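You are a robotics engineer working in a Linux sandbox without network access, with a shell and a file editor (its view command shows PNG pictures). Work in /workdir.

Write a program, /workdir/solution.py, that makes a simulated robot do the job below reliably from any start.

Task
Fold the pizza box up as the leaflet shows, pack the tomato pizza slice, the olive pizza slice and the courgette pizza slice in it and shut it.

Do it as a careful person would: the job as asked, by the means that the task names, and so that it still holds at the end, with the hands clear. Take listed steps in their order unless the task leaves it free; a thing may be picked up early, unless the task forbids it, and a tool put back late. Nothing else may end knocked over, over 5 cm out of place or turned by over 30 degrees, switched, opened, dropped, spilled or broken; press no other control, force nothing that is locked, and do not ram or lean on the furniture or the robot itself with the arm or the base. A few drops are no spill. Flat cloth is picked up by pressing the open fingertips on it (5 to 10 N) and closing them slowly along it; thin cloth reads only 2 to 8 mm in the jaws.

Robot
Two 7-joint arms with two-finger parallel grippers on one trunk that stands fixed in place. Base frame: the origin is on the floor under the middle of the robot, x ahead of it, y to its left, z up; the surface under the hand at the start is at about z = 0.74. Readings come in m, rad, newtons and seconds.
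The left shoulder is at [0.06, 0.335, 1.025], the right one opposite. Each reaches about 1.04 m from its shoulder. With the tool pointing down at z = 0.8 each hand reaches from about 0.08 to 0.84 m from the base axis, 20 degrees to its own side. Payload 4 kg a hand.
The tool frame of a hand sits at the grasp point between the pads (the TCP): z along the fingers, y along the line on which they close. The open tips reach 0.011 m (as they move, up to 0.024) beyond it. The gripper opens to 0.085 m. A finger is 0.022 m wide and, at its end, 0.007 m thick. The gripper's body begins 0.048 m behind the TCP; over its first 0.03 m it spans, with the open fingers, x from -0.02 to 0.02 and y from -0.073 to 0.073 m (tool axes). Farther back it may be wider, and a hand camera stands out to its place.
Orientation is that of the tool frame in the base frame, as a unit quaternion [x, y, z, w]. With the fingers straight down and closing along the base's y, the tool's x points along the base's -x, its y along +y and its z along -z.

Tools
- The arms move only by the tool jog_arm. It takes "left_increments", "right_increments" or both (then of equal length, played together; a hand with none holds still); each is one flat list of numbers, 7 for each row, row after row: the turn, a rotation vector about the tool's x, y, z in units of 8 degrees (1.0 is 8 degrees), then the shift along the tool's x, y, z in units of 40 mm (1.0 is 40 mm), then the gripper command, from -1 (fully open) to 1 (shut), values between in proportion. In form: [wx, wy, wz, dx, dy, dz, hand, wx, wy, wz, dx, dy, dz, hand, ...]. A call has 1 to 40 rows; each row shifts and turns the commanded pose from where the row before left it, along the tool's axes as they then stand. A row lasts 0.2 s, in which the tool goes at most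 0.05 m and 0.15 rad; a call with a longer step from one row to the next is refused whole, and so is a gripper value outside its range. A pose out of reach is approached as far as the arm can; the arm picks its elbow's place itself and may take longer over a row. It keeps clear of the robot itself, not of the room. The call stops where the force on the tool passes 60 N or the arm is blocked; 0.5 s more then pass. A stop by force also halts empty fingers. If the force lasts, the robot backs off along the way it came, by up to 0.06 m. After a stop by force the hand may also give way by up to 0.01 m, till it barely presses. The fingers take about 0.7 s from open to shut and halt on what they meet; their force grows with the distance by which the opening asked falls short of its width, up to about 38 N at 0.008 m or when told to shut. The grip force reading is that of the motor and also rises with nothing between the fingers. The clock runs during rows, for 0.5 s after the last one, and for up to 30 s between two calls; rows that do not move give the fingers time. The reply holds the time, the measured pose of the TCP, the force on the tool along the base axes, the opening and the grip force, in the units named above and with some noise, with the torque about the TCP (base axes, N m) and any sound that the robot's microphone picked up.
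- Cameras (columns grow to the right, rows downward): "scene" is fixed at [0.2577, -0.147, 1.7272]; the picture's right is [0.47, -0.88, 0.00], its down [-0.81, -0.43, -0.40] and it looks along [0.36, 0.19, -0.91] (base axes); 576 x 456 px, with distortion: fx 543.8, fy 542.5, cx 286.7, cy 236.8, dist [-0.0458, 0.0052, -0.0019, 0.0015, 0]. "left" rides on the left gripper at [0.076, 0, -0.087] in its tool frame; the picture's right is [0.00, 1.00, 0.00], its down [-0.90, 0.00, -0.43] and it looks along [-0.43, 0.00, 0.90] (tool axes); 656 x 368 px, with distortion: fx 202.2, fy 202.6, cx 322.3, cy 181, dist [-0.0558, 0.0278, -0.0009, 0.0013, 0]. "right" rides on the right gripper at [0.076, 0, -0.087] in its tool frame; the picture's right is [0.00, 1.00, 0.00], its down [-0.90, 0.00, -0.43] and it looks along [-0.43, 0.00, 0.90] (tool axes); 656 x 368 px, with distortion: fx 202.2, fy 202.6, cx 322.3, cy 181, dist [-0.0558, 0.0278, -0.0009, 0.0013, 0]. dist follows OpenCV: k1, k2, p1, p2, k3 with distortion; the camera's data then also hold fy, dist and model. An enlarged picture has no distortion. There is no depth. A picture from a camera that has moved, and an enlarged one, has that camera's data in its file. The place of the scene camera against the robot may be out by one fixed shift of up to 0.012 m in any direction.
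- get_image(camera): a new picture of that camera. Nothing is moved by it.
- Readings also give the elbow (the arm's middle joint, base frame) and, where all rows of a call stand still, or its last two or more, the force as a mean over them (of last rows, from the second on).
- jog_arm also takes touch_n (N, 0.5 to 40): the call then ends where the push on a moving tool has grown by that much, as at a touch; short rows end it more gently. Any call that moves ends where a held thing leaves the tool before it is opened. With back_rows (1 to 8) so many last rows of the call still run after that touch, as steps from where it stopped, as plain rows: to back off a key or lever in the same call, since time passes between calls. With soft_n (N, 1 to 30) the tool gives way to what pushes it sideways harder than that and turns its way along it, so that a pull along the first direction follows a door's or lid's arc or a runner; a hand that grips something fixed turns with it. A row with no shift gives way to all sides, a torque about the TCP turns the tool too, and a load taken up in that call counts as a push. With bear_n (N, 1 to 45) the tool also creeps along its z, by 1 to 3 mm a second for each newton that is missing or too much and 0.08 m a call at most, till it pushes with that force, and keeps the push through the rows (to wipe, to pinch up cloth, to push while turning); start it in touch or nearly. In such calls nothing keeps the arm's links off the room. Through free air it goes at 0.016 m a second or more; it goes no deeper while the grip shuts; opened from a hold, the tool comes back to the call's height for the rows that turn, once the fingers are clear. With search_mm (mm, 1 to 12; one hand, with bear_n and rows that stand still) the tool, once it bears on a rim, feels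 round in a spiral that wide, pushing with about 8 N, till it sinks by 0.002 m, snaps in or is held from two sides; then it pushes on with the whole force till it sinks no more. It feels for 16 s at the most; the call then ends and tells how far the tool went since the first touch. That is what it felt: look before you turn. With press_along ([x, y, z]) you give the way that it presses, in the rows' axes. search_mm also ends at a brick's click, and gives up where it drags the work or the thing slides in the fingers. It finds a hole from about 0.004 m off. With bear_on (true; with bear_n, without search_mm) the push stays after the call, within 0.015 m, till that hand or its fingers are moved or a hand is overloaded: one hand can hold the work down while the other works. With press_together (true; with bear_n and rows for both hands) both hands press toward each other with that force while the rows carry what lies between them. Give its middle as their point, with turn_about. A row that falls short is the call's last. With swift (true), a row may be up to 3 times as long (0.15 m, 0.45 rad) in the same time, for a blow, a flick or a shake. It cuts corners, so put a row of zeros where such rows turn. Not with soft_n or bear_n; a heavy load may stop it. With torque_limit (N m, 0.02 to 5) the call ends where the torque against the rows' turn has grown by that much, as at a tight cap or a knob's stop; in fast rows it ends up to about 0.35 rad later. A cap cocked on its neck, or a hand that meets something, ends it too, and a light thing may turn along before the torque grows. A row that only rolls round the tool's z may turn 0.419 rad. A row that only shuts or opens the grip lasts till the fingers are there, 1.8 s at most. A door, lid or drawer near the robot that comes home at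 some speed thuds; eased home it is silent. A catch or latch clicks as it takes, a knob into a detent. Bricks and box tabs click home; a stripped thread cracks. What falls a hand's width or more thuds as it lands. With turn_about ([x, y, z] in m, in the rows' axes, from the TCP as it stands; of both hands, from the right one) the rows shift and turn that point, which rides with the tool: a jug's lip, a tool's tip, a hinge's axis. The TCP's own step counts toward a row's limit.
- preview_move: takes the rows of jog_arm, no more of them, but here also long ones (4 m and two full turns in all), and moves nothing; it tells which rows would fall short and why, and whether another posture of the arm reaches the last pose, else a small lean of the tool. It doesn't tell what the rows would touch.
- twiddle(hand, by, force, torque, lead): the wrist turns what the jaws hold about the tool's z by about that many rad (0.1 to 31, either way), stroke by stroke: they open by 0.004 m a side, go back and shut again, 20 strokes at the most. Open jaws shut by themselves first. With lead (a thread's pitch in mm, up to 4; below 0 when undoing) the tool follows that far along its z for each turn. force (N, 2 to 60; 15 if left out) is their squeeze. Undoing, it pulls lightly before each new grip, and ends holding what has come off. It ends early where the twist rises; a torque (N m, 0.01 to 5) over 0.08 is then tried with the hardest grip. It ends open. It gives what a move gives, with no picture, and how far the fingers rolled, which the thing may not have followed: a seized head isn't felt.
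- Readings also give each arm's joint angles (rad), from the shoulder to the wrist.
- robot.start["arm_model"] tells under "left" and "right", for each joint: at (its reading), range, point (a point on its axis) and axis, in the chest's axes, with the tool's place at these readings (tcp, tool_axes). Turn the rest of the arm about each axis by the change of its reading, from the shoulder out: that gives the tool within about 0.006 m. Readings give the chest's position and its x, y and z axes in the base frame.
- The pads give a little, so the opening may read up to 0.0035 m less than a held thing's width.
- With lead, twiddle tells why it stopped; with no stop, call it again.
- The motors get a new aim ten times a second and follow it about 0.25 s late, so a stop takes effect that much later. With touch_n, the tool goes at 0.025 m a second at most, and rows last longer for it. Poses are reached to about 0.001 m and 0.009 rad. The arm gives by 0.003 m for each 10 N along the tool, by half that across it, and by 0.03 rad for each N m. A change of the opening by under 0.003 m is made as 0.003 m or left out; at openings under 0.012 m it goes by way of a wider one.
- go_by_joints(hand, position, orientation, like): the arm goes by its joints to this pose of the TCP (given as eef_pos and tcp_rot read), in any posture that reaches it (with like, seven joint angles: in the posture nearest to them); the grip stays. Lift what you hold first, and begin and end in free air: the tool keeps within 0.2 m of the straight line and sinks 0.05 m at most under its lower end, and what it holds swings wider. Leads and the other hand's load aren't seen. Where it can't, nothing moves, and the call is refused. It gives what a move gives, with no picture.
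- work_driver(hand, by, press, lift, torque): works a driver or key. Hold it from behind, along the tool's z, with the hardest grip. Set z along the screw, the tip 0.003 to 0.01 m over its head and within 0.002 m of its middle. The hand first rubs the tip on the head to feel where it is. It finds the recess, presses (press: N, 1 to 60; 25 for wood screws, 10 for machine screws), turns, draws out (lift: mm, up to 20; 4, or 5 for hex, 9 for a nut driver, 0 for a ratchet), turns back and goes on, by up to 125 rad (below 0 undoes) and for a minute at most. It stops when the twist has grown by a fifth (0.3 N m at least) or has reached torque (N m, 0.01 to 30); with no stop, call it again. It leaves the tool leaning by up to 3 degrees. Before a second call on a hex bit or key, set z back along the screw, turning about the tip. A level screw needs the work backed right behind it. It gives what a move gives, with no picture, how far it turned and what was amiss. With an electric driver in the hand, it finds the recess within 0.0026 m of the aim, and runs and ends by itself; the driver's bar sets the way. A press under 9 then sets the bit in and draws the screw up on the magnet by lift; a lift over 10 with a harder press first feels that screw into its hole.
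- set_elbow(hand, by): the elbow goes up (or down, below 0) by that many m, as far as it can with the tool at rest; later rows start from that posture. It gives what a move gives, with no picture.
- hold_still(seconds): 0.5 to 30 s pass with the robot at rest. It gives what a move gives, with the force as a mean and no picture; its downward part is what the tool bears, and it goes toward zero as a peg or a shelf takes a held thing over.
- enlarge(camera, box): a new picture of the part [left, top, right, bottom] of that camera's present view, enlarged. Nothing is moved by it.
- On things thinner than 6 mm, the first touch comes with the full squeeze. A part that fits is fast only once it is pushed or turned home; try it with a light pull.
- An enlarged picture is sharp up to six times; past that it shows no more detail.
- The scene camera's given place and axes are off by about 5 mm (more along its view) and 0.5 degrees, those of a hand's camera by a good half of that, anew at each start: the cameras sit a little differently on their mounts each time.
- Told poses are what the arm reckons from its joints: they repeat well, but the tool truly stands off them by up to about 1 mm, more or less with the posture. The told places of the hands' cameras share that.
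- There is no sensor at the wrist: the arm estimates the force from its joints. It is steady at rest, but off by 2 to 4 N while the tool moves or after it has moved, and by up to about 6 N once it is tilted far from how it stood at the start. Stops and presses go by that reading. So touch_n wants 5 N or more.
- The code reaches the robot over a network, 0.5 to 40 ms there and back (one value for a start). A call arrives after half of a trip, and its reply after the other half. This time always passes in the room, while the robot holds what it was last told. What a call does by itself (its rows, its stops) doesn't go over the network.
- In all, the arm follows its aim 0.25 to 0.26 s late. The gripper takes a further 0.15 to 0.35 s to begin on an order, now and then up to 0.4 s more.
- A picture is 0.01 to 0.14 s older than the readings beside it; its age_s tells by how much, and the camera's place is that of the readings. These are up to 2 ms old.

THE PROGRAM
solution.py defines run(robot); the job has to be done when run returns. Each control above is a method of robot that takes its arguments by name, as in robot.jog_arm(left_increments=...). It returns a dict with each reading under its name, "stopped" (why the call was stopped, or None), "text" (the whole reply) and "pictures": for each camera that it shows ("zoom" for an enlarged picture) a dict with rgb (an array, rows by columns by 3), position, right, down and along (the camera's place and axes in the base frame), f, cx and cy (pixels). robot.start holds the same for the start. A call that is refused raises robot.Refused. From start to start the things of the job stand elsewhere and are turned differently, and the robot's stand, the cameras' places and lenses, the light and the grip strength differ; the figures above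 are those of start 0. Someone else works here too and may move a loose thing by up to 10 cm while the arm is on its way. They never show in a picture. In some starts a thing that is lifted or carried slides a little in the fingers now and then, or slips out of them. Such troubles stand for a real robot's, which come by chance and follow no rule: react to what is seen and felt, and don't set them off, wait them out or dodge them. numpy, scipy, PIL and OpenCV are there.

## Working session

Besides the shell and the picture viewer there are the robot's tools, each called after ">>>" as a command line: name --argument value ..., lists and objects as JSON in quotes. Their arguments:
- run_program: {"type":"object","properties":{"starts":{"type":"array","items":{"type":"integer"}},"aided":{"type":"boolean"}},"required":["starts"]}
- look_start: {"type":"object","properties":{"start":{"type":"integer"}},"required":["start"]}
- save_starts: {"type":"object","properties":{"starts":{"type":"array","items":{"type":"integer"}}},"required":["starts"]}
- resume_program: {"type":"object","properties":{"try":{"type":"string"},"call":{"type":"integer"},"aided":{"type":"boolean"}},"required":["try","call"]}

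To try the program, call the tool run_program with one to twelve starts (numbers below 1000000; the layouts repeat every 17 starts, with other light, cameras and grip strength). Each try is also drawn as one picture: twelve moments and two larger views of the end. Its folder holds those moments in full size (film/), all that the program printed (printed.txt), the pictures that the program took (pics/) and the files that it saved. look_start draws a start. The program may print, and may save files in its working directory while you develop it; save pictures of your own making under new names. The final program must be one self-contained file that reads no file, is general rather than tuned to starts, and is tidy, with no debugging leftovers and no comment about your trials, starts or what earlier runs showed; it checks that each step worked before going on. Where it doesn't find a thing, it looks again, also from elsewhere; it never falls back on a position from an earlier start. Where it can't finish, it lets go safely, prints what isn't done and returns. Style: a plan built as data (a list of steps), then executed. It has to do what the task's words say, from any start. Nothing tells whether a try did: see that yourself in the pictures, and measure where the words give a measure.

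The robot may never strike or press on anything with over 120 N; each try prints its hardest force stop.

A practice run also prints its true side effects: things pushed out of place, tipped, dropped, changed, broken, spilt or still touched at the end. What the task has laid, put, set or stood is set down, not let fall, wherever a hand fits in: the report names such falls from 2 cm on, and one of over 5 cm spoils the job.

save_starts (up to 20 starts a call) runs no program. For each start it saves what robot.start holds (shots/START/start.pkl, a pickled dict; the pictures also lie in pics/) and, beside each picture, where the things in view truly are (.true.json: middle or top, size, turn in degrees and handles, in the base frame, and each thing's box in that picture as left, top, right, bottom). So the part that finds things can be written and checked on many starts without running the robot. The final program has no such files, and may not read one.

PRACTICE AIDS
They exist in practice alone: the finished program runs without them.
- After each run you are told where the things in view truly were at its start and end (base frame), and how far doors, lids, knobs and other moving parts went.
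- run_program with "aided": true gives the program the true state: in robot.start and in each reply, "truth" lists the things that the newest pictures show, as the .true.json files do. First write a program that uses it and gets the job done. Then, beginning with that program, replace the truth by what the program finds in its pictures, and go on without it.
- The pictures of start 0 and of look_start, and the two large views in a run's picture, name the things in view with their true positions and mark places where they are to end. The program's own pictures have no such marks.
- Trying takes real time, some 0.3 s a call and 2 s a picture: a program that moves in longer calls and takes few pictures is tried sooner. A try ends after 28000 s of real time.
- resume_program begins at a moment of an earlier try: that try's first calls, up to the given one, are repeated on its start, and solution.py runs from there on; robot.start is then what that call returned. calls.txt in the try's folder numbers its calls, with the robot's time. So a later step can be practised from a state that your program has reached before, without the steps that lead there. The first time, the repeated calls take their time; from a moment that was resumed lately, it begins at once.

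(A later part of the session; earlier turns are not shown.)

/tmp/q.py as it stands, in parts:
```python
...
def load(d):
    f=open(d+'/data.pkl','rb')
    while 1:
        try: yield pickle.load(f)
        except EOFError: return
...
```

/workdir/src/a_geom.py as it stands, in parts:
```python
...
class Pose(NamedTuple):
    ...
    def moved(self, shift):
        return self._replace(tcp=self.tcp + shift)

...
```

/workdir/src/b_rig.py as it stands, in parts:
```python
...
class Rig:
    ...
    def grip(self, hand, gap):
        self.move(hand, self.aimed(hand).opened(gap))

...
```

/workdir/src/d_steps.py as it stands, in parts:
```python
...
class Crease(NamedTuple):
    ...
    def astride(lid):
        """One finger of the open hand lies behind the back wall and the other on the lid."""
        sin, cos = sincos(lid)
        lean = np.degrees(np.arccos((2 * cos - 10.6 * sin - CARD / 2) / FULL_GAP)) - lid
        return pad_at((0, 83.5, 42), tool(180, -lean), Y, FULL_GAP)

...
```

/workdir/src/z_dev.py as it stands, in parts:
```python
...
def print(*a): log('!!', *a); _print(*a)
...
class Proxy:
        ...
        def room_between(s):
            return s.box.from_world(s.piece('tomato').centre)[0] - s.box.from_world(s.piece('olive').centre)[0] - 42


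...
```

```bash
cd /workdir; cat src/c1_map.py src/z_dev.py dev/build.py
```

```text
# ---------------------------------------------------------------- pictures

CARD_WARMTH = 0.21  # log(red / green) of card, over that of the table
DARK = np.log(45)


class View:
    """A picture and the camera that took it. `mount` corrects the camera's told place and axes."""

    def __init__(self, picture, mount):
        self.picture, self.mount = picture, mount
        self.colour = np.log(picture['rgb'].astype(np.float32) + 4)

    def camera(self):
        axes = np.array([self.picture[way] for way in ('right', 'down', 'along')]).T
        return (np.array(self.picture['position']) * 1000 + axes @ self.mount[:3],
                axes @ cv2.Rodrigues(self.mount[3:] / 300)[0])

    def project(self, points):
        """The pixels of points; far outside the picture for those that the camera cannot see."""
        position, axes = self.camera()
        x, y, z = np.moveaxis((points - position) @ axes, -1, 0)
        x, y, picture = x / np.maximum(z, 1), y / np.maximum(z, 1), self.picture
        k1, k2, p1, p2, k3 = picture.get('dist', [0] * 5)
        r2 = np.minimum(x * x + y * y, 6)
        radial = 1 + r2 * (k1 + r2 * (k2 + r2 * k3))
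        u = picture['f'] * (x * radial + 2 * p1 * x * y + p2 * (r2 + 2 * x * x)) + picture['cx']
        v = picture.get('fy', picture['f']) * (y * radial + p1 * (r2 + 2 * y * y) + 2 * p2 * x * y) + picture['cy']
        return np.where((z > 1)[..., None], np.stack([u, v], -1), -1e4)

    def sample(self, pixels):
        """The logarithm of the colour at a 2D array of pixels; black outside the picture."""
        return cv2.remap(self.colour, pixels.astype(np.float32), None, cv2.INTER_LINEAR)

    def cast(self, points):
        """Where points are seen against the table."""
        position = self.camera()[0]
        drop = np.maximum(position[2] - points[..., 2:], 40)
        return position + (points - position) * (position[2] - TABLE) / drop


CELL = 4.0
MAP_CORNER = np.array([240.0, -700.0, TABLE])
MAP_POINTS = MAP_CORNER + CELL * np.dstack([*np.mgrid[:200, :370], np.zeros((200, 370))])


def cells(points):
    """The (column, row) in the table's map of points."""
    return np.round((points - MAP_CORNER)[..., 1::-1] / CELL).astype(np.int32)


def warmth_map(view):
    """The table from above, as a view shows it: 0 where it is bare, 1 on card, NaN where it is not seen."""
    colour = view.sample(view.project(MAP_POINTS))
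    seen = cv2.erode(np.uint8(colour[..., 1] > DARK), np.ones((3, 3))) > 0
    warmth = cv2.blur(colour[..., 0] - colour[..., 1], (2, 2))
    if seen.sum() < 500:
        return np.full(seen.shape, np.nan, np.float32)
    coolest = np.percentile(warmth[seen], 4)
    bare = np.median(warmth[seen & (warmth < coolest + 0.08)])
    return np.where(seen, (warmth - bare) / CARD_WARMTH, np.nan).astype(np.float32)


def silhouette(box, view):
    """The cells of the table's map that the box covers in a view."""
    mask = np.zeros(MAP_POINTS.shape[:2], np.uint8)
    for outline in box.outlines().values():
        cv2.fillPoly(mask, [cells(view.cast(outline))], 1)
    return mask


def search_box(box, views, turns):
    """Matches the box's silhouette all over the table. Gives the best match's score and its box."""
    maps = [np.nan_to_num(np.clip(warmth_map(view), 0, 1) * 2 - 1) for view in views]
    best = (-np.inf, box)
    for yaw in turns:
        trial, score, reach = box.varied(yaw=yaw), 0, 100
        column, row = cells(trial.origin)
        for view, cardness in zip(views, maps):
            inside = np.zeros((2 * reach + 1,) * 2, np.float32)
            for outline in trial.outlines().values():
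                cv2.fillPoly(inside, [cells(view.cast(outline)) - (column, row) + reach], 1)
            rim = cv2.dilate(inside, np.ones((11, 11))) - inside
            score += cv2.filter2D(cardness, -1, inside / inside.sum() - rim / rim.sum(), borderType=cv2.BORDER_CONSTANT)
        _, top, _, (column, row) = cv2.minMaxLoc(score / len(views) / 2)
        if top > best[0]:
            best = (top, trial.varied(shift=(MAP_POINTS[row, column] - trial.origin)[:2]))
    return best


def beyond(value, low, high):
    return np.maximum(0, np.maximum(low - value, value - high))


class Table:
    """Where the table is free, where its near edge runs, and so where the box is best worked on."""

    RIM = 12  # the table's edge is trimmed with wood
    # What the card and the fingers sweep over (left, right, front, back), until and after the front is locked.
    ROOM = {False: [(-110, 195, -150, 150), (-100, 100, -232, -150), (-110, 150, 150, 345)],
            True: [(-100, 115, -135, 150), (-110, 195, 150, 290), (-100, 100, 290, 380)]}

    def __init__(self, box, views):
        bare = np.zeros(MAP_POINTS.shape[:2], bool)
        for view in views:
            bare |= cv2.morphologyEx(np.uint8(warmth_map(view) < 0.3), cv2.MORPH_OPEN, np.ones((3, 3))) > 0
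        covered = cv2.dilate(silhouette(box, views[0]), np.ones((7, 7))) > 0
        _, labels = cv2.connectedComponents(np.uint8(bare & ~covered), connectivity=4)
        around = labels[(cv2.dilate(np.uint8(covered), np.ones((7, 7))) > 0) & (labels > 0)]
        counts = np.bincount(around, minlength=2)
        bare = np.isin(labels, np.flatnonzero(counts > 0.1 * counts.max()))
        middle = cells(box.origin)[0]
        nearest = [column.argmax() for column in bare.T[max(middle - 90, 0):middle + 110] if column.any()]
        self.edge = MAP_CORNER[0] + CELL * np.percentile(nearest, 30) - self.RIM
        self.taken = np.float32(~bare & ~covered & (MAP_POINTS[..., 0] > self.edge + 30))

    def misfit(self, yaw, locked):
        """For each cell of the map, how badly it suits the box at a yaw."""
        reach = 100
        room = np.zeros((2 * reach + 1,) * 2, np.float32)
        for left, right, front, back in self.ROOM[locked]:
            corners = np.array([(left, front, 0), (right, front, 0), (right, back, 0), (left, back, 0)])
            cv2.fillPoly(room, [cells(corners @ turn(Z, yaw).T + MAP_CORNER) + reach], 1)
        x, y, _ = np.moveaxis(MAP_POINTS, -1, 0)
        ledge = x + (turn(Z, yaw) @ ((-130.5, 222, 0) if locked else (-143, 5, 0)))[0] - self.edge
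        return (cv2.filter2D(self.taken, -1, room) * CELL ** 2 / 30
                + 3 * beyond(x, self.edge + 105, np.inf) + beyond(x, 505, 545)
                + 0.3 * beyond(y, *((80, 150) if locked else (130, 170))) + 3 * beyond(yaw, -1, 3)
                + np.clip(5 * (15 - abs(ledge - 4)), 0, 25))  # a finger needs table beside the near edge, or none

    def best_place(self, box):
        """The best origin and yaw, and how much worse the box lies now."""
        locked = box.angle['front wall'] > 80
        places = []
        for yaw in range(-11, 14, 3):
            misfit = cv2.blur(self.misfit(yaw, locked), (3, 3))
            misfit += 0.01 * np.linalg.norm(MAP_POINTS - box.origin, axis=2)
            least, _, (column, row), _ = cv2.minMaxLoc(misfit)
            places.append((least, yaw, MAP_POINTS[row, column]))
        least, yaw, origin = min(places, key=lambda place: place[0])
        column, row = np.clip(cells(box.origin), 0, np.array(self.taken.shape[::-1]) - 1)
        return origin.copy(), yaw, self.misfit(wrapped(box.yaw), locked)[row, column] - least


# ================================================================ dev hooks
import pickle as _pk, sys as _sys, time as _time, base64 as _b64, traceback as _tb
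_log = open('log.txt', 'a')
_print = print
def log(*a): _print(*a, file=_log, flush=True)
def print(*a): log('!!', *a); _print(*a)
def _f(v): return ','.join(f'{x:.0f}' for x in v)
TRUE_NAMES = {n: 'pizza box ' + n.replace('near', 'left').replace('far', 'right').replace('wing', 'lid wing').replace('flap', 'lid flap') for n in PANELS}
def _short(n): return ''.join(w[0] for w in n.split()) if n not in ('flap', 'far wing') else n[:2] + n[-1]


class Proxy:
    def __init__(s, robot):
        s.r, s.Refused, s.start, s.n, s.T, s.now = robot, robot.Refused, dict(robot.start), 0, {}, {}
        s.shown, s.pics, s.last = {}, 0, robot.start
        s.note(robot.start)
    def note(s, r):
        if r.get('truth') is not None:
            s.now = {t['name']: t for t in r['truth']}; s.T.update(s.now)
    def __getattr__(s, name):
        def f(**k):
            s.n += 1
            r = getattr(s.r, name)(**k); s.note(r)
            if 'left_eef_pos' in r: s.last = r
            return r
        return f
    def truth(s):
        b = Box(); t = s.T.get('pizza box')
        if not t: return None
        b.origin[:2] = np.array(t['centre'][:2]) * 1000; b.yaw = t['yaw']
        pv = {'left side': (-91.5, 0), 'right side': (91.5, 0), 'front wall': (0, -81.5), 'back wall': (0, 81.5)}
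        A, Q = [(0, 0)], [b.origin[:2].copy()]
        for k, v in pv.items():
            if 'pizza box ' + k in s.now: A.append(v); Q.append(np.array(s.now['pizza box ' + k]['pivot'][:2]) * 1000)
        if len(A) > 3:
            A = np.array(A) @ [1, 1j]; Q = np.array(Q) @ [1, 1j]; z = np.vdot(A - A.mean(), Q - Q.mean()); z /= abs(z); c = Q.mean() - z * A.mean()
            b.origin[:2] = c.real, c.imag; b.yaw = float(np.degrees(np.angle(z)))
        for n in PANELS:
            if TRUE_NAMES[n] in s.T: b.angle[n] = s.T[TRUE_NAMES[n]]['now']
        return b
    def changes(s):
        b = s.truth()
        if b is None: return ''
        d = {_short(n): round(a) for n, a in b.angle.items()}; d['@'] = f'{_f(b.origin[:2])},{b.yaw:.0f}'
        if s.T['pizza box']['tilt']: d['@'] += f"t{s.T['pizza box']['tilt']}"
        for k in ('tomato', 'olive', 'courgette'):
            t = s.T.get(k + ' pizza slice')
            if t: d[k[:3]] = f"{_f(np.array(t['centre']) * 1000)},{t['yaw']:.0f},{t['tilt']}"
        o = ' '.join(f'{k}={v}' for k, v in d.items() if s.shown.get(k, 0) != v); s.shown.update(d); return o


_call = Rig.call
def _logged(self, control, **k):
    fr, where = _sys._getframe(1), []
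    while fr and fr.f_code.co_name != '_perform':
        if 'self' not in fr.f_locals and fr.f_code.co_name not in ('perform', 'stand_by', 'roll'): where.append(f'{fr.f_code.co_name[:9]}:{fr.f_lineno}')
        fr = fr.f_back
    aim = dict(self.aim)
    try:
        _call(self, control, **k)
    finally:
        r = self.reading; o = f"{self.robot.n} {r['clock']:.0f}s {where[0] if where else ''}{'' if control == 'jog_arm' else ' ' + control[:4]}"
        for h in HANDS:
            F = self.box.axes.T @ r[f'{h}_ft_force']; e = self.box.axes.T @ (self.sensed(h).tcp - aim[h].tcp)
            if f'{h}_increments' in k or k.get('hand') == h:
                o += f' {h[0].upper()}'
                if control == 'jog_arm' and (np.linalg.norm(e) > 1.5 or np.linalg.norm(F) > 4): o += f' e{_f(e)} F{_f(F)}'
                q = np.array(r[f'{h}_joint angles']); m = np.minimum(q - self.arms[h].low, self.arms[h].high - q)
                if m.min() < .12: o += f' q{m.argmin() + 1}!{m.min():.2f}'
                if r[f'{h}_finger_force'] > .5 and r[f'{h}_opening'] > .002: o += f" o{r[f'{h}_opening'] * 1000:.1f}/{r[f'{h}_finger_force']}"
        if r.get('heard'): o += f" HEARD {r['heard']}"
        log(o, '|', self.robot.changes())
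        _pk.dump((self.robot.n, where, {a: b for a, b in r.items() if a not in ('pictures', 'text', 'truth', 'arm_model')}, {h: tuple(p) for h, p in aim.items()}, self.robot.now), open('data.pkl', 'ab'))
Rig.call = _logged
_move = Rig.move
def _split(self, hand, *poses, **options):
    if _sys._getframe(1).f_code.co_name in SPLIT:
        for i in range(0, len(poses), SPLIT[_sys._getframe(1).f_code.co_name]): _move(self, hand, *poses[i:i + SPLIT[_sys._getframe(1).f_code.co_name]], **options)
    else: _move(self, hand, *poses, **options)
Rig.move = _split


def _save_views(robot, tag, pictures, job_box):
    robot.pics += 1
    t = robot.truth()
    _pk.dump(dict(tag=tag, n=robot.n, pictures=pictures, reading={k: v for k, v in robot.last.items() if k not in ('pictures', 'text', 'truth', 'arm_model')},
                  truth=t and vars(t), belief=vars(job_box), things=dict(robot.T), now=list(robot.now)), open(f'v{robot.n:03d}_{tag}.pkl', 'wb'))


if MODE == 'aided':

    class Piece(NamedTuple):
        centre: np.ndarray
        yaw: float

    class Eyes:
        def __init__(s, robot, rig, box):
            s.robot, s.rig, s.box, s.calibrated, s.views, s.table = robot, rig, box, False, [], None
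        def shots(s, tag):
            P = {h: s.robot.get_image(camera=h)['pictures'][h] for h in HANDS}
            if ZOOM:
                v = View(s.scene, np.zeros(6)); uv = v.project(np.vstack(list(s.box.outlines().values())))
                lo, hi = np.maximum(uv.min(0) - 12, 0), np.minimum(uv.max(0) + 12, v.colour.shape[1::-1])
                P['zoom'] = s.robot.enlarge(camera='scene', box=[int(x) for x in (*lo, *hi)])['pictures']['zoom']
            _save_views(s.robot, tag, P, s.box)
            s.sync()
            return P
        def sync(s):
            t = s.robot.truth(); s.box.origin, s.box.yaw = t.origin, t.yaw; s.box.angle.update(t.angle)
        def find_blank(s):
            s.scene = s.robot.start['pictures']['scene']
            s.views += [View(s.robot.start['pictures'][h], np.zeros(6)) for h in HANDS]; s.sync()
        def note_views(s):
            P = s.shots('survey'); s.views += [View(P[h], np.zeros(6)) for h in HANDS]
        def calibrate(s):
            s.table = Table(s.box, s.views); s.views = []; s.calibrated = True
            log('edge', s.table.edge, 'best', s.table.best_place(s.box))
        def look(s): s.shots('look')
        def piece(s, kind):
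            t = s.robot.T[kind + ' pizza slice']; return Piece(np.array(t['centre']) * 1000 - 10 * Z, t['yaw'])
        def find_slice(s, kind):
            s.shots('slice'); return s.piece(kind)
        def slice_in_hand(s):
            s.shots('held'); return any(np.linalg.norm(s.piece(k).centre - s.rig.sensed('right').tip) < 20 for k in ('tomato', 'olive', 'courgette'))
        def in_box(s, kind):
            c = s.box.from_world(s.piece(kind).centre); return abs(c[0]) < 75 and abs(c[1]) < 40 and c[2] < 20
        def room_between(s):
            return s.box.from_world(s.piece('tomato').centre)[0] - s.box.from_world(s.piece('olive').centre)[0] - 42


def _state(job):
    h = job.rig.hold
    eyes = {k: v for k, v in vars(job.eyes).items() if k not in ('robot', 'rig', 'box', 'table', 'views')}
    t = getattr(job.eyes, 'table', None)
    return dict(n=job.rig.robot.n, box=vars(job.box), aim={k: tuple(p) for k, p in job.rig.aim.items()}, hold=h and (h.hand, h.spot, tuple(h.aim), h.give),
                eyes={k: v for k, v in eyes.items() if k == 'scene' or isinstance(v, (bool, int, float, dict, np.ndarray))}, table=t and vars(t), T=job.rig.robot.T,
                start={k: job.rig.robot.start[k] for k in ('arm_model', 'chest axes', 'chest position')})


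_perform, _run = perform, run
def perform(job, step):
    index = next(i for i, s in enumerate(PLAN) if s is step)
    if RESUME and index < RESUME['index']: return True
    if index > LAST: return False
    if RESUME and index == RESUME['index']:
        R = RESUME; vars(job.box).update(R['box']); job.rig.aim = {k: Pose(*p) for k, p in R['aim'].items()}
        job.rig.hold = R['hold'] and Hold(R['hold'][0], R['hold'][1], Pose(*R['hold'][2]), R['hold'][3])
        vars(job.eyes).update(R['eyes']); job.eyes.table = Table.__new__(Table); vars(job.eyes.table).update(R['table'])
    _pk.dump(dict(_state(job), index=index), open(f'state{index:02d}.pkl', 'wb'))
    globals()['TRIES'] = globals()['HALTS'] = ONCE or TRIES
    log(f'== {index} {step.name} (call {job.rig.robot.n})')
    ok = _perform(job, step)
    _pk.dump(dict(_state(job), index=index + ok), open(f'state{index + 1 if ok else 99:02d}.pkl', 'wb'))
    return ok


def run(robot):
    proxy = Proxy(robot)
    if RESUME:
        proxy.start.update(RESUME['start']); proxy.n = RESUME['n']; proxy.T = {**RESUME['T'], **proxy.now}
    try:
        _run(proxy)
    except Exception:
        log(_tb.format_exc()); raise
    log('cpu', round(_time.process_time()))
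"""build.py aided|watch|final [last=N] [from=RUN:STEP] [zoom=0]"""
import sys,glob,pickle,base64,zlib,os
os.chdir('/workdir')
mode=sys.argv[1]; o=dict(a.split('=') for a in sys.argv[2:])
parts=[open(f).read().rstrip('\n') for f in sorted(glob.glob('src/[a-d]*.py'))]
s='\n\n\n'.join(parts)+'\n'
if mode!='final':
    s+=f"\nMODE={mode!r}; LAST={o.get('last',99)}; ZOOM={o.get('zoom',1)}; ONCE={o.get('once',0)}; SPLIT={ {k[:-1]:int(k[-1]) for k in o.get('split','').split(',') if k} }; RESUME=None\n"
    if 'from' in o:
        r,i=o['from'].split(':'); d=glob.glob(f'runs/{r}*')[0]; b=open(f'{d}/state{int(i):02d}.pkl','rb').read()
        s+=f"import pickle,zlib,base64\nRESUME=pickle.loads(zlib.decompress(base64.b64decode({base64.b64encode(zlib.compress(b))!r})))\n"
        print('resume',os.path.basename(d),'call',pickle.loads(b)['n'])
    s+=open('src/z_dev.py').read()
open('solution.py','w').write(s); compile(s,'solution.py','exec')
```

```bash
cd /workdir; sed -n 1,310p src/d_steps.py
```

```text
# ---------------------------------------------------------------- ways of handling card

class Job:
    """The robot, what it knows, and how often it has tried the present step."""

    def __init__(self, robot):
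        self.box = Box()
        self.rig = Rig(robot, self.box)
        self.eyes = Eyes(robot, self.rig, self.box)
        self.attempt = 0

    def confirm_place(self):
        """Looks again on the way to the box, which someone may have moved."""
        before = self.box.origin.copy()
        self.eyes.look()
        if np.linalg.norm(self.box.origin - before) > 20:
            raise Halt('the box has been moved')


class Crease(NamedTuple):
    """A panel as a hand works on it: a point under its hinge, its way out, its length, the tool's axes."""
    foot: np.ndarray
    out: np.ndarray
    length: float
    rot: np.ndarray

    def beside(self, reach, height):
        """The fingers' leading edge so far out from the hinge and so high."""
        return edge_at(self.foot + self.out * reach + Z * height, self.rot, -self.out)

    def under(self, angle):
        """The fingers' flank bears the panel's edge at an angle."""
        sin, cos = sincos(angle)
        return self.beside(self.length * cos - 2, max(3, self.length * sin - 16))

    def against(self, angle):
        """The fingers' leading edge lies on the panel's outer face at an angle."""
        sin, cos = sincos(angle)
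        radius = self.length - 11
        return self.beside(radius * cos + CARD / 2 * sin, radius * sin + CARD / 2 * (1 - cos))

    def angle_at(self, pose):
        """The inverse of `against`."""
        edge = pose.tip + to_edge(pose.rot, -self.out) - self.foot
        return np.degrees(np.arctan2(edge[2] - CARD / 2, edge @ self.out) + CARD / 2 / (self.length - 11))


def stand_by(job, hand, pose, *later):
    """Takes a hand, off the box if it pins it, to where its work begins."""
    if job.rig.hold and job.rig.hold.hand == hand:
        job.rig.lift_off(hand, 100)
    job.rig.approach(hand, pose, *later)


def hold_down(job, hand, spot, rot, force):
    hold = job.rig.hold
    if hold and (hold.hand, hold.spot) == (hand, spot):
        return
    touch = resting_on(spot, rot)
    stand_by(job, hand, touch.raised(100), touch)
    job.confirm_place()
    job.rig.pin(hand, spot, rot, force)
    job.confirm_place()


def lift_edge(rig, hand, crease, peak=50, thrust=0):
    """Raises a flat panel by friction on its edge, so far that its crease keeps it off the table.

    A fingertip cannot get below card that lies flat. So one finger of the open hand raises the edge
    a little, and the hand then rocks over to the other finger, which by now reaches lower.
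    """
    out, length, gap = crease.out, crease.length, 30
    across = np.cross(Z, out)

    def stance(reach, height, yaw, roll=0.0, lean=0.0):
        rot = turn(across, -lean) @ turn(out, roll) @ turn(Z, yaw) @ crease.rot
        side = rot[:, 1] * np.sign(rot[:, 1] @ across) * (gap / 2 + TIP_THICKNESS)
        point = crease.foot + out * (reach + abs(side @ out)) + Z * (height - side[2])
        return edge_at(point, rot, -out, gap)

    def pushing(angle, force, yaw=-5.0):
        sin, cos = sincos(angle)
        airborne, force = min(angle / 3, 1), force + np.interp(angle, [10, 18], [0, max(thrust - force, 0)])
        load = force * (out * cos + Z * sin) + 3 * airborne * (out * sin - Z * cos) + 8 * (1 - airborne) * Z
        lean = np.interp(angle, [25, 55], [0, 20]) if thrust else 0
        return stance(length * cos, length * sin, yaw, 0.7 * min(angle, 8), lean).moved(-give @ load)

    for force in (11, 14, 17):
        rig.move(hand, stance(length + 8, 70, 5), stance(length + 8, 8, 5))
        give, brace = rig.give(hand), out * (6 - force)
        rig.move(hand, stance(length + 8, -2, 5), pushing(0, force, 5), step=5, brace=brace)
        rig.move(hand, *[pushing(angle, force, 5) for angle in (0, 1, 2, 4, 6, 8)],
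                 *[pushing(8, force, yaw) for yaw in (2.5, 0, -2.5, -5)],
                 *[pushing(angle, force) for angle in (10, 12, 14, 16, 18, *arc(20, peak, 3))],
                 brace=out * (6 - max(force, thrust)) * 0.8)
        lifted = np.linalg.norm(rig.lag(hand)) > 2.5
        rig.move(hand, *[stance(length * cos + 2, max(length * sin - 12, 8), -5, 5.6)
                         for sin, cos in map(sincos, arc(peak - 10, 20, 12))],
                 stance(length + 6, 12, -5), crease.beside(length + 8, 12), step=6, brace=0 * Z)
        if lifted:
            return
    raise Halt('the edge slips off the fingers')


def fold_over(job, hand, name, crease, peak, dwell):
    """Folds a panel past its place, to `peak`, and holds it there, since card springs back."""
    rig, start = job.rig, job.box.angle[name]
    if start < 14:
        lift_edge(rig, hand, crease)
        start = 20
    else:
        rig.move(hand, crease.beside(crease.length + 6, 70))
    start = min(start, 70)
    aim = peak + 5
    rig.move(hand, crease.under(start).moved(crease.out * 10), *map(crease.under, arc(start, 80, 10)), step=8)
    rig.move(hand, *map(crease.against, arc(80, aim, 12)), step=12)
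    short = peak - crease.angle_at(rig.pose(hand))
    if short > 1:
        aim += min(short * 1.2, 10)
        rig.move(hand, crease.against(aim), step=4)
    if dwell:
        rig.wait(dwell)
    rig.move(hand, *map(crease.against, arc(aim, 72, 12)), crease.beside(crease.length + 5, 24), step=12)
    rig.move(hand, crease.beside(crease.length + 5, 100))


def flank_at(point, normal, rot, low, top):
    """The shut fingers, their lowest point at height `low`, touch an upright face that ends at `top`."""
    fingers = SHUT_FINGERS @ rot.T
    height = low - fingers[:, 2].min()
    within = fingers[fingers[:, 2] + height <= top]
    return tip_at(point + Z * height - normal * (within @ normal).min(), rot)


# ---------------------------------------------------------------- the steps

def survey(job):
    """Finds the blank and the free table round it, and learns how the hands' cameras sit."""
    job.eyes.find_blank()
    job.rig.approach('left', tip_at((-14, 80, 200), tool(180), FULL_GAP))
    job.rig.approach('right', tip_at((0, -170, 200), tool(0), FULL_GAP))
    job.eyes.note_views()
    job.rig.approach('left', tip_at((0, 220, 170), tool(270), FULL_GAP))
    job.rig.approach('right', tip_at((0, -60, 190), tool(270, 20), FULL_GAP))
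    job.eyes.note_views()
    job.eyes.calibrate()


def slide_box(job):
    """Presses a fingertip of each hand on the card and slides it to where it is best worked on."""
    rig, box = job.rig, job.box
    touch = {'left': resting_on((0, 255, CARD), tool(270, -5)),
             'right': resting_on((0, -163 if box.angle['front wall'] < 10 else 0, CARD), tool(270, 20))}
    for hand in HANDS:
        stand_by(job, hand, touch[hand].raised(110), touch[hand])
    job.confirm_place()
    origin, yaw, _ = job.eyes.table.best_place(box)
    rig.play({hand: [pose.raised(12), pose.raised(1)] for hand, pose in touch.items()})
    press = {hand: rig.pressed(hand, pose, 9) for hand, pose in touch.items()}
    rig.play({hand: [pose] for hand, pose in press.items()}, step=3)

    def carried(pose, part):
        rot = turn(Z, wrapped(yaw - box.yaw) * part)
        return Pose(rot @ pose.tcp + box.from_world(origin) * part, rot @ pose.rot)

    parts = arc(0, 1, 1 / 14)[1:]
    rig.play({hand: [carried(pose, part) for part in parts] for hand, pose in press.items()}, step=15)
    box.origin, box.yaw = origin, yaw
    rig.play({hand: [pose.raised(8), pose.raised(130)] for hand, pose in touch.items()}, step=20)


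BASE_BY_RIGHT = ('right', (0, -25, CARD), tool(270, 45), 22)
BASE_BY_LEFT = ('left', (0, 45, CARD), tool(90, -40), 32)
WALL_BY_RIGHT = ('right', (-91.5, -25, 53), tool(90, 38), 22)
OVER_BACK_WALL = tip_at((15, 130, 150), tool(0))
OVER_FRONT_WALL = tip_at((0, -170, 150), tool(0, 10))
OVER_FLAP = tip_at((10, 340, 150), tool(0))


def fold_side(job, side):
    sx = SIDES[side]
    lean = job.rig.lean_for('left', (sx * 165, 5, 0))
    crease = Crease(np.array([sx * 91.5, 5, 0]), sx * X, 51.5, tool(0, 0, -lean))
    above = crease.beside(45, 110)
    stand_by(job, 'left', OVER_BACK_WALL, crease.beside(60, 0), crease.against(150))
    hold_down(job, *BASE_BY_RIGHT)
    job.rig.move('left', above.moved(Y * 100), above)
    fold_over(job, 'left', f'{side} side', crease, 154 + 5 * job.attempt, 7)
    job.rig.move('left', above.moved(Y * 100), OVER_BACK_WALL)


def take_stations(job, end, *later):
    """One hand pins the base and the other, which is returned with its pose, waits over one end."""
    hand, station, hold = (('left', OVER_BACK_WALL, BASE_BY_RIGHT) if end == 'back'
                           else ('right', OVER_FRONT_WALL, BASE_BY_LEFT))
    stand_by(job, hand, station, *later)
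    hold_down(job, *hold)
    return hand, station


def front_corner_tool(side):
    return tool(0, 12, -22 if side == 'far' else 0)


def fold_ear(job, side, end):
    """Sweeps an ear round until it nearly lies on its side wall; it springs back to square."""
    sx, sy = SIDES[side], ENDS[end]
    rot = tool(0) if end == 'back' else front_corner_tool(side)

    def against(angle, gap=0):
        sin, cos = sincos(angle)
        along, normal = np.array([-sx * sin, sy * cos, 0]), np.array([sx * cos, sy * sin, 0])
        point = np.array([sx * 91.5, sy * 78.2, 0]) + along * np.interp(angle, [100, 150], [36, 46])
        return flank_at(point + normal * (CARD / 2 + gap), normal, rot, np.interp(angle, [100, 150], [28, 12]), 51)

    start = min(job.box.angle[f'{side} {end} ear'] - 20, 60)
    start, peak = (-48 if start < 0 else start), 170 + 4 * job.attempt
    hand, station = take_stations(job, end, against(start, 6), against(peak))
    job.rig.move(hand, against(start, 6).raised(70), against(start, 6))
    job.rig.move(hand, *map(against, arc(start, 120, 15)), step=12)
    job.rig.move(hand, *map(against, (135, 150, 160, peak)), step=8)
    if job.attempt:
        job.rig.wait(3)
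    job.rig.move(hand, *map(against, arc(160, 72, 15)), against(72, 4).raised(20), step=12)
    job.rig.move(hand, against(72, 4).raised(70), station)


def true_side(job, side):
    """Nudges a side wall upright, as its ears push it outward; friction in its crease keeps it there."""
    sx, rot = SIDES[side], front_corner_tool(side)
    facing = sx * (1 if job.box.angle[f'{side} side'] < 90 else -1)
    depth = 2.5 + 1.5 * job.attempt if facing == sx else job.attempt

    def at(clearance):
        point = np.array([sx * 91.5 + facing * (CARD / 2 + clearance), -45, 0])
        return flank_at(point, facing * X, rot, 36, 52)

    hand, station = take_stations(job, 'front', at(15), at(0))
    job.rig.move(hand, at(15).raised(60), at(15))
    job.rig.move(hand, at(-depth), step=5)
    job.rig.move(hand, at(12), at(12).raised(20), step=10)
    job.rig.move(hand, at(12).raised(60), station)


def crease_inner_wall(job):
    """Breaks in the inner wall's crease, so that it and not its close neighbour gives when the wall is rolled."""
    inner = Crease(np.array([0, -139.3, 0]), -Y, 48.7, tool(270))
    station = inner.beside(70, 130)
    stand_by(job, 'right', station, inner.beside(58, 0), inner.beside(20, 40)._replace(rot=tool(270, -20)))
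    hold_down(job, *BASE_BY_LEFT)
    lift_edge(job.rig, 'right', inner, 62, 19)
    job.rig.move('right', inner.beside(70, 50), station)


def lock_front(job):
    """Rolls the inner wall over the ears, and presses its tabs into their slots."""
    rig = job.rig

    def rolling(y, z, lean):
        return edge_at((-30, y, z + 1.8), tool(270, lean, -15), -Y)

    def roll(*path, **options):
        rig.move('right', *[rolling(*point) for point in path], swing=0.05, **options)

    ridge = resting_on((62, -77, 55), tool(180, 0, 4))
    pinch = tip_at((-30, -78.2, 14), tool(0, 0, -15), 0)
    stand_by(job, 'right', rolling(-215, 110, 20), rolling(-48, 71, 20), rolling(-80, 0, -2), pinch)
    hold_down(job, *BASE_BY_LEFT)
    roll((-220, 40, 20), (-215, 6, 20), step=20)
    roll((-182, 6, 20), *[(-102 - 70 * sincos(angle)[1], 70 * sincos(angle)[0] - 7, 20) for angle in arc(18, 108, 15)],
         step=6)
    roll((-65, 62, 20), (-52, 61, 20), (-50, 52, 20), (-52, 40, 20), (-57, 32, 20), step=4)
    roll((-63, 26, 10), (-69, 22, 0), (-73, 20, 0), (-79, 16, -2), step=4, brace=-7 * Y)
    roll((-80, 0, -2), (-80, -11, -2), step=4)

    stand_by(job, 'left', ridge.moved((0, 80, 70)), ridge)
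    rig.move('left', ridge.raised(35), ridge.raised(10))
    rig.move('left', rig.pressed('left', ridge, 32), step=3)
    roll((-72, 5, 0), (-50, 25, 0), step=6)
    rig.move('right', rolling(-50, 25, 0).backed(70), pinch.opened(40).backed(80))
    rig.move('right', pinch.opened(40), step=15)
    clicks = rig.clicks
    for _ in range(3):
        rig.grip('right', 0)
        rig.move('left', rig.pressed('left', ridge, 12), step=4)
        rig.play({'left': [rig.pressed('left', ridge.raised(-1), 40)], 'right': [pinch]}, step=4)
        rig.move('right', rig.pressed('right', pinch.raised(-8), 35), step=3)
        rig.move('right', rig.pose('right').opened(0), step=6)
        rig.move('right', rig.pose('right').opened(40))
        rig.move('right', pinch.opened(40))
        if rig.clicks >= clicks + 2:
            break
    rig.move('right', pinch.opened(40).backed(90), OVER_FRONT_WALL)
    rig.lift_off('left', 70)
    rig.move('left', tip_at((0, 100, 160), tool(180)))


def hold_lid(job, side):
    x, heading, lean = (35, -25, 48) if side == 'near' else (-10, -35, 45)
    hold_down(job, 'right', (x, 215, CARD), turn(Z, heading) @ tool(270, lean), 24)


def fold_wing(job, side):
    sx = SIDES[side]
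    spin = 0 if side == 'near' else 180
    lean = job.rig.lean_for('left', (sx * 150, 222, 0))
    crease = Crease(np.array([sx * 87, 222, 0]), sx * X, 43.4, tool(spin, 0, -lean))
    above, station = crease.beside(40, 110), tip_at(OVER_FLAP.tip, tool(spin))
    stand_by(job, 'left', station, crease.beside(52, 0), crease.against(150))
    hold_lid(job, side)
```

```bash
cd /workdir; sed -n 310,600p src/d_steps.py
```

```text
    hold_lid(job, side)
    job.rig.move('left', above.moved(Y * 100), above)
    fold_over(job, 'left', f'{side} wing', crease, 157 + 5 * job.attempt, 7)
    job.rig.move('left', above.moved(Y * 100), station)


def fold_flap(job):
    """Folds the flap just past square. Left springy, it grips the front wall and keeps the lid shut."""
    crease = Crease(np.array([-10, 285.5, 0]), Y, 44, tool(270))
    stand_by(job, 'left', crease.beside(50, 130), crease.beside(52, 0), crease.against(110))
    hold_lid(job, 'far')
    fold_over(job, 'left', 'flap', crease, 106 + 10 * job.attempt, 0)
    job.rig.move('left', crease.beside(50, 150))


def behind_lid(x, y, z, lean):
    return edge_at((x, y, z), tool(270, -lean), -Y)


def on_lid(x, wall, lid, radius):
    """The left fingers touch the lid's outer face, at given angles of the back wall and the lid."""
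    sin_wall, cos_wall = sincos(wall)
    sin, cos = sincos(wall + lid)
    return behind_lid(x, 81.5 + 51.1 * cos_wall + radius * cos + CARD / 2 * sin,
                      CARD / 2 + 51.1 * sin_wall + radius * sin - CARD / 2 * cos, np.clip(120 - wall - lid, 15, 55))


BEHIND_LID = behind_lid(-55, 370, 130, 25)


def lift_lid(job):
    """Hooks the lid up by its slanting flap, so that the fingers can get under it."""
    sin, cos = sincos(job.box.angle['flap'])
    reach = 152.9 + (17.5 * cos + CARD / 2) / sin

    def hooked(angle):
        sin, cos = sincos(angle)
        return behind_lid(-55, 132.6 + reach * cos - 19 * sin, CARD / 2 + reach * sin + 19 * cos,
                          np.interp(angle, [0, 10], [42, 55]))

    peak = 55 + 6 * job.attempt
    stand_by(job, 'left', BEHIND_LID, hooked(0), hooked(peak))
    hold_down(job, *WALL_BY_RIGHT)
    job.rig.move('left', behind_lid(-55, 350, 45, 42), behind_lid(-55, 340, 18, 42), hooked(0).moved((0, 4, -2)),
                 *map(hooked, (2, 4, 6, 8, *arc(10, peak, 5))), step=15)
    job.rig.move('left', *map(hooked, arc(peak, 25, 10)), behind_lid(-55, 335, 80, 55), step=15)
    job.rig.move('left', BEHIND_LID)


def raise_back(job):
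    """Pushes the lid close to its hinge, so that the back wall folds up against its ears."""
    rig = job.rig
    stand_by(job, 'left', BEHIND_LID, behind_lid(-55, 270, 24, 48), on_lid(-55, 0, 55, 48), on_lid(-55, 90, 32, 48))
    hold_down(job, *WALL_BY_RIGHT)
    rig.move('left', behind_lid(-55, 340, 60, 45), behind_lid(-55, 325, 24, 48))
    rig.move('left', behind_lid(-55, 270, 24, 48), behind_lid(-55, 262, 45, 55),
             *[on_lid(-55, 0, lid, 135) for lid in (25, 30, 40, 50, 55)], on_lid(-55, 0, 55, 48), step=15)
    rig.move('left', *[on_lid(-55, wall, np.interp(wall, [0, 30], [55, 32]), 48)
                       for wall in (5, 10, 15, *arc(20, 90, 10))], step=12)
    rig.wait(7)
    rig.move('left', *[on_lid(-55, wall, lid, 48) for wall, lid in ((80, 30), (70, 25), (55, 20), (45, 15), (38, 10))],
             step=12)
    rig.move('left', rig.aimed('left').backed(130), BEHIND_LID)
    stand_by(job, 'right', OVER_BOX)


SLICE_LEAN = 10
OVER_BOX = tip_at((0, -60, 150), tool(270, SLICE_LEAN), 60)


def holding(point, height, heading=0.0, gap=60):
    """The pose of the right hand round a slice whose underside is at a height."""
    return tip_at((*point[:2], height + 4.5), turn(Z, heading) @ tool(270, SLICE_LEAN), SLICE_WIDTH - 5).opened(gap)


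def squeeze_gently(rig):
    """Closes the fingers on a slice until they press it with a few newtons. Gives their opening."""
    for gap in (47, 37, 34, 31):
        try:
            rig.grip('right', gap)
        except Halt:
            rig.grip('right', gap)
        if gap < SLICE_WIDTH and rig.squeeze('right') > 2.2:
            break
    return gap


def carry(job, *poses, **options):
    """Moves a slice. The robot stops when it feels it leave; if it is still in the hand, it goes on."""
    for pose in poses:
        try:
            job.rig.move('right', pose, **options)
        except Halt:
            if not job.eyes.slice_in_hand():
                raise
            job.rig.move('right', pose, **options)


def pack_slice(job, kind, x):
    """Carries a slice low over the table to the box, over the front wall, and sets it down inside."""
    rig = job.rig

    def way(centre, heading):
        return [holding(centre, 110, heading), holding(centre, 10, heading), holding(centre, 40, heading / 2),
                holding((x, 2), 70)]

    def choose(piece):
        centre, heading = job.box.from_world(piece.centre), wrapped(piece.yaw - job.box.yaw - 90, 180)
        return centre, max((heading, heading - np.sign(heading) * 180),
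                           key=lambda option: rig.posture('right', way(centre, option))[0] - abs(option) / 900)

    centre, heading = choose(job.eyes.find_slice(kind))
    for _ in range(4):
        stand_by(job, 'right', *way(centre, heading))
        before = centre
        centre, heading = choose(job.eyes.find_slice(kind))
        if np.linalg.norm(centre - before) < 20:
            break
    floor = centre[2]
    rig.move('right', holding(centre, floor + 40, heading))
    rig.move('right', holding(centre, floor, heading), step=15)
    gap = squeeze_gently(rig)
    carry(job, holding(centre, 40, heading, gap), step=10)
    carry(job, holding((x, -160), 40, 0, gap), step=20, swing=0.1)
    if not job.eyes.slice_in_hand():
        raise Halt(f'the {kind} slice is not in the hand')
    carry(job, holding((x, -150), 66, 0, gap), holding((x, 2), 66, 0, gap), holding((x, 2), 15, 0, gap), step=25)
    carry(job, holding((x, 2), CARD + 0.5, 0, gap), step=5)
    rig.grip('right', 44)
    rig.move('right', holding((x, 2), 60, gap=44), step=15)
    rig.move('right', OVER_BOX)


def make_room(job):
    """Opens the fingers between the two outer slices, which pushes them apart for the third."""
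    between = tip_at((0, 2, 9), tool(270, SLICE_LEAN), 14)
    stand_by(job, 'right', OVER_BOX.opened(between.gap), between)
    job.rig.move('right', between.raised(60))
    job.rig.move('right', between, step=15)
    job.rig.grip('right', 48)
    job.rig.grip('right', 32)
    job.rig.move('right', between.opened(32).raised(60), OVER_BOX)


def shut_lid(job):
    """The left hand brings the lid down while the right one tucks its flap in behind the front wall."""
    rig, angle = job.rig, job.box.angle

    def backstop(y, z, gap=FULL_GAP):
        return edge_at((0, y, z), tool(90, 35), Y, gap)

    def on_flap(lid, flap, radius=31):
        sin_lid, cos_lid = sincos(90 + lid)
        sin, cos = sincos(90 + lid + flap)
        return edge_at((0, 81.5 + 152.9 * cos_lid + radius * cos + CARD / 2 * sin,
                        52.6 + 152.9 * sin_lid + radius * sin - CARD / 2 * cos),
                       tool(90, np.interp(flap, [45, 100], [30, 15])), Y)

    def astride(lid):
        """One finger of the open hand lies behind the back wall and the other on the lid."""
        sin, cos = sincos(lid)
        lean = np.degrees(np.arccos((2 * cos - 10.6 * sin - CARD / 2) / FULL_GAP)) - lid
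        return pad_at((0, 83.5, 42), tool(180, -lean), Y, FULL_GAP)

    def finger_on_lid(rot, gap):
        sin, cos = sincos(64)
        return pad_at((0, 81.5 - 62 * sin + CARD / 2 * cos, 52.6 + 62 * cos + CARD / 2 * sin), rot, -Y, gap)

    wall, lid = angle['back wall'], angle['lid']
    first = on_lid(0, wall, lid, 25)
    stand_by(job, 'right', backstop(-140, 120), backstop(-83, 25), on_flap(66, 60), on_flap(76, 104))
    stand_by(job, 'left', first.backed(170), first, on_lid(0, 90, 68, 55), astride(65), astride(92))
    job.confirm_place()
    rig.play({'right': [backstop(-105, 25), backstop(-83, 25)], 'left': [first.backed(60), first.backed(12)]}, step=20)
    rig.move('left', *[on_lid(0, wall + (90 - wall) * part, lid + (max(lid, 32) - lid) * part, 25)
                       for part in arc(0, 1, 0.2)],
             *[on_lid(0, 90, next_lid, 55) for next_lid in arc(min(max(lid, 35), 68), 68, 8)], step=12)
    rig.move('left', finger_on_lid(tool(270, -25), 0), finger_on_lid(astride(65).rot, 0))
    rig.move('left', *[finger_on_lid(astride(65).rot, gap) for gap in (*arc(5, FULL_GAP, 5), FULL_GAP, FULL_GAP)])
    rig.move('left', astride(65), step=5)

    rig.move('right', backstop(-150, 30), backstop(-160, 125, 0), on_flap(64, angle['flap'] - 28, 36), step=20)
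    rig.move('right', on_flap(64, angle['flap'] - 8), on_flap(65, angle['flap'] + 2),
             *[on_flap(66, flap) for flap in arc(angle['flap'] + 9, 104, 10)], step=6)
    down = arc(68, 76, 2)
    rig.play({'right': [on_flap(lid, 104) for lid in down], 'left': list(map(astride, down))}, step=12)
    rig.move('left', astride(80), step=3, swing=0.03)
    rig.move('right', on_flap(76, 102).moved((0, -35, 3)), step=5)
    rig.move('left', *map(astride, (84, 88, 91, 93)), step=4, swing=0.03)
    rig.wait(7)
    rig.move('left', astride(92).moved((0, 8, 15)), step=4)
    rig.play({'left': [astride(92).moved((0, 60, 130))], 'right': [backstop(-170, 150, 0)]})


# ---------------------------------------------------------------- the plan

class Step(NamedTuple):
    """An action, the check that it has worked, and a looser check with which the job can still go on."""
    name: str
    action: Callable
    arguments: tuple
    done: Callable
    passable: Callable = None


def folded(panel, low, high=180):
    return lambda job: low <= job.box.angle[panel] <= high


def packed(kind):
    return lambda job: job.eyes.in_box(kind)


def calibrated(job):
    return job.eyes.calibrated


def well_placed(job):
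    return job.eyes.table.best_place(job.box)[2] < 10


def lid_clear(job):
    return job.box.angle['lid'] + job.box.angle['back wall'] >= 11


def lid_shut(job):
    return job.box.angle['lid'] + job.box.angle['back wall'] >= 175


def room_made(job):
    return job.eyes.room_between() >= 60


def always(job):
    return True


PLAN = [
    Step('find the blank', survey, (), calibrated),
    Step('slide the blank within easy reach', slide_box, (), well_placed, always),
    *[Step(f'fold the {side} side up', fold_side, (side,), folded(f'{side} side', 87), folded(f'{side} side', 80))
      for side in SIDES],
    *[Step(f'fold the {side} {end} ear in', fold_ear, (side, end), folded(f'{side} {end} ear', 80),
           folded(f'{side} {end} ear', 65))
      for side, end in (('far', 'back'), ('near', 'back'), ('near', 'front'), ('far', 'front'))],
    *[Step(f'set the {side} side upright', true_side, (side,), folded(f'{side} side', 88, 92), always)
      for side in SIDES],
    Step('crease the inner wall', crease_inner_wall, (), folded('inner wall', 24)),
    Step('fold the front wall up, roll the inner wall over and lock it', lock_front, (), folded('front wall', 82)),
    Step('slide the lid within easy reach', slide_box, (), well_placed, always),
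    *[Step(f'fold the {side} wing up', fold_wing, (side,), folded(f'{side} wing', 89), folded(f'{side} wing', 82))
      for side in SIDES],
    Step('fold the flap up', fold_flap, (), folded('flap', 42)),
    Step('lift the lid off the table', lift_lid, (), lid_clear),
    Step('fold the back wall up', raise_back, (), folded('back wall', 28)),
    Step('pack the tomato slice', pack_slice, ('tomato', 46), packed('tomato')),
    Step('pack the olive slice', pack_slice, ('olive', -46), packed('olive')),
    Step('make room for the third slice', make_room, (), room_made, always),
    Step('pack the courgette slice', pack_slice, ('courgette', 0), packed('courgette')),
    Step('shut the lid', shut_lid, (), lid_shut),
]
TRIES = 3
HALTS = 4


def perform(job, step):
    """Acts and looks until the step's check holds. Tells whether the job can go on."""
    job.attempt = halts = 0
    while not step.done(job):
        if job.attempt == TRIES or halts == HALTS:
            return bool(step.passable and step.passable(job))
        try:
            step.action(job, *step.arguments)
            job.attempt += 1
            job.eyes.look()
        except Halt as halt:
            print(f'{step.name}: {halt}')
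            halts += 1
            job.rig.let_go()
            job.eyes.look()
    return True


def run(robot):
    job = Job(robot)
    for index, step in enumerate(PLAN):
        if not perform(job, step):
            print('Not done:', '; '.join(left.name for left in PLAN[index:]))
            break
    job.rig.let_go()
```

```bash
cd /workdir; python3 - <<'E'
import re
p='src/d_steps.py'; s=open(p).read()
s=s.replace("('tomato', 46)","('tomato', 43)").replace("('olive', -46)","('olive', -43)")
s=s.replace("job.rig.grip('right', 48)","job.rig.grip('right', 44)")
s=s.replace("(84, 88, 91, 93)","(84, 88, 91)").replace("astride(92).moved((0, 8, 15))","astride(91).moved((0, 8, 15))").replace("astride(92).moved((0, 60, 130))","astride(91).moved((0, 60, 130))")
s=s.replace("job.eyes.room_between() >= 60","job.eyes.room_between() >= 58")
open(p,'w').write(s)
E
python3 dev/build.py aided; cat dev/lg.sh; ls runs | tail -5; df -h . | tail -1; python3 - <<'E'
import json,glob
for n in range(17):
    t=json.load(open(glob.glob(f'/workdir/shots/{n}/pics/*scene*.true.json')[0]))
    t=t if isinstance(t,list) else t.get('things',t)
    o=[]
    for x in t:
        if x['name'] in('pizza box',) or 'slice' in x['name'] or 'board' in x['name']:
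            o.append(f"{x['name'][:5]} {x['centre'][0]*1000:.0f},{x['centre'][1]*1000:.0f},{x['yaw']:.0f}")
    print(n,' | '.join(o))
E
```

```text
cd /workdir; d=$(ls -d runs/*|tail -1); cat $d/log.txt | cut -c1-260 | tail -${1:-100}; wc -l < $d/calls.txt
052_start0
053_start0
054_start0
055_start0
056_start0
/dev/vda        252G  2.3G   79G   3% /
0 pizza 581,99,-11 | tomat 662,-339,-7 | olive 676,-262,-13 | courg 690,-185,-13 | pizza 676,-262,-10
1 pizza 643,270,4 | tomat 681,-99,-112 | olive 751,-133,-118 | courg 821,-166,-119
2 pizza 499,14,-8 | tomat 682,-265,130 | olive 619,-312,124 | courg 556,-358,123 | pizza 619,-312,127
3 pizza 494,223,25 | tomat 466,-178,-35 | olive 513,-116,-41 | courg 561,-54,-41
4 pizza 591,157,-9 | tomat 511,-263,-49 | olive 573,-216,-55 | courg 634,-168,-56 | pizza 573,-216,-53
5 pizza 617,170,-30 | tomat 596,-93,-169 | olive 607,-170,-175 | courg 617,-247,-176 | pizza 607,-170,-172
6 pizza 602,168,11 | tomat 692,-204,63 | olive 625,-165,57 | courg 557,-125,56
7 pizza 505,241,-1 | tomat 505,-109,-121 | olive 569,-153,-127 | courg 633,-197,-128 | pizza 569,-153,-124
8 pizza 538,250,-5 | tomat 646,-226,50 | olive 589,-173,44 | courg 532,-120,44 | pizza 589,-173,47
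9 pizza 557,192,-17 | tomat 415,-247,-28 | olive 455,-180,-34 | courg 495,-113,-34 | pizza 455,-180,-31
10 pizza 489,90,-1 | tomat 499,-333,-82 | olive 576,-326,-88 | courg 654,-320,-89 | pizza 576,-326,-85
11 pizza 589,226,0 | tomat 524,-95,-154 | olive 555,-167,-160 | courg 585,-239,-160 | pizza 555,-167,-157
12 pizza 636,193,19 | tomat 658,-135,-179 | olive 655,-213,175 | courg 653,-291,175
13 pizza 511,175,13 | tomat 655,-150,139 | olive 601,-207,133 | courg 547,-263,133 | pizza 601,-207,136
14 pizza 599,178,3 | tomat 504,-94,-93 | olive 582,-102,-99 | courg 659,-110,-99 | pizza 582,-102,-96
15 pizza 567,169,19 | tomat 562,-281,1 | olive 564,-203,-5 | courg 567,-126,-5 | pizza 564,-203,-2
16 pizza 633,184,6 | tomat 664,-223,5 | olive 662,-145,-1 | courg 660,-67,-2 | pizza 662,-145,2
```

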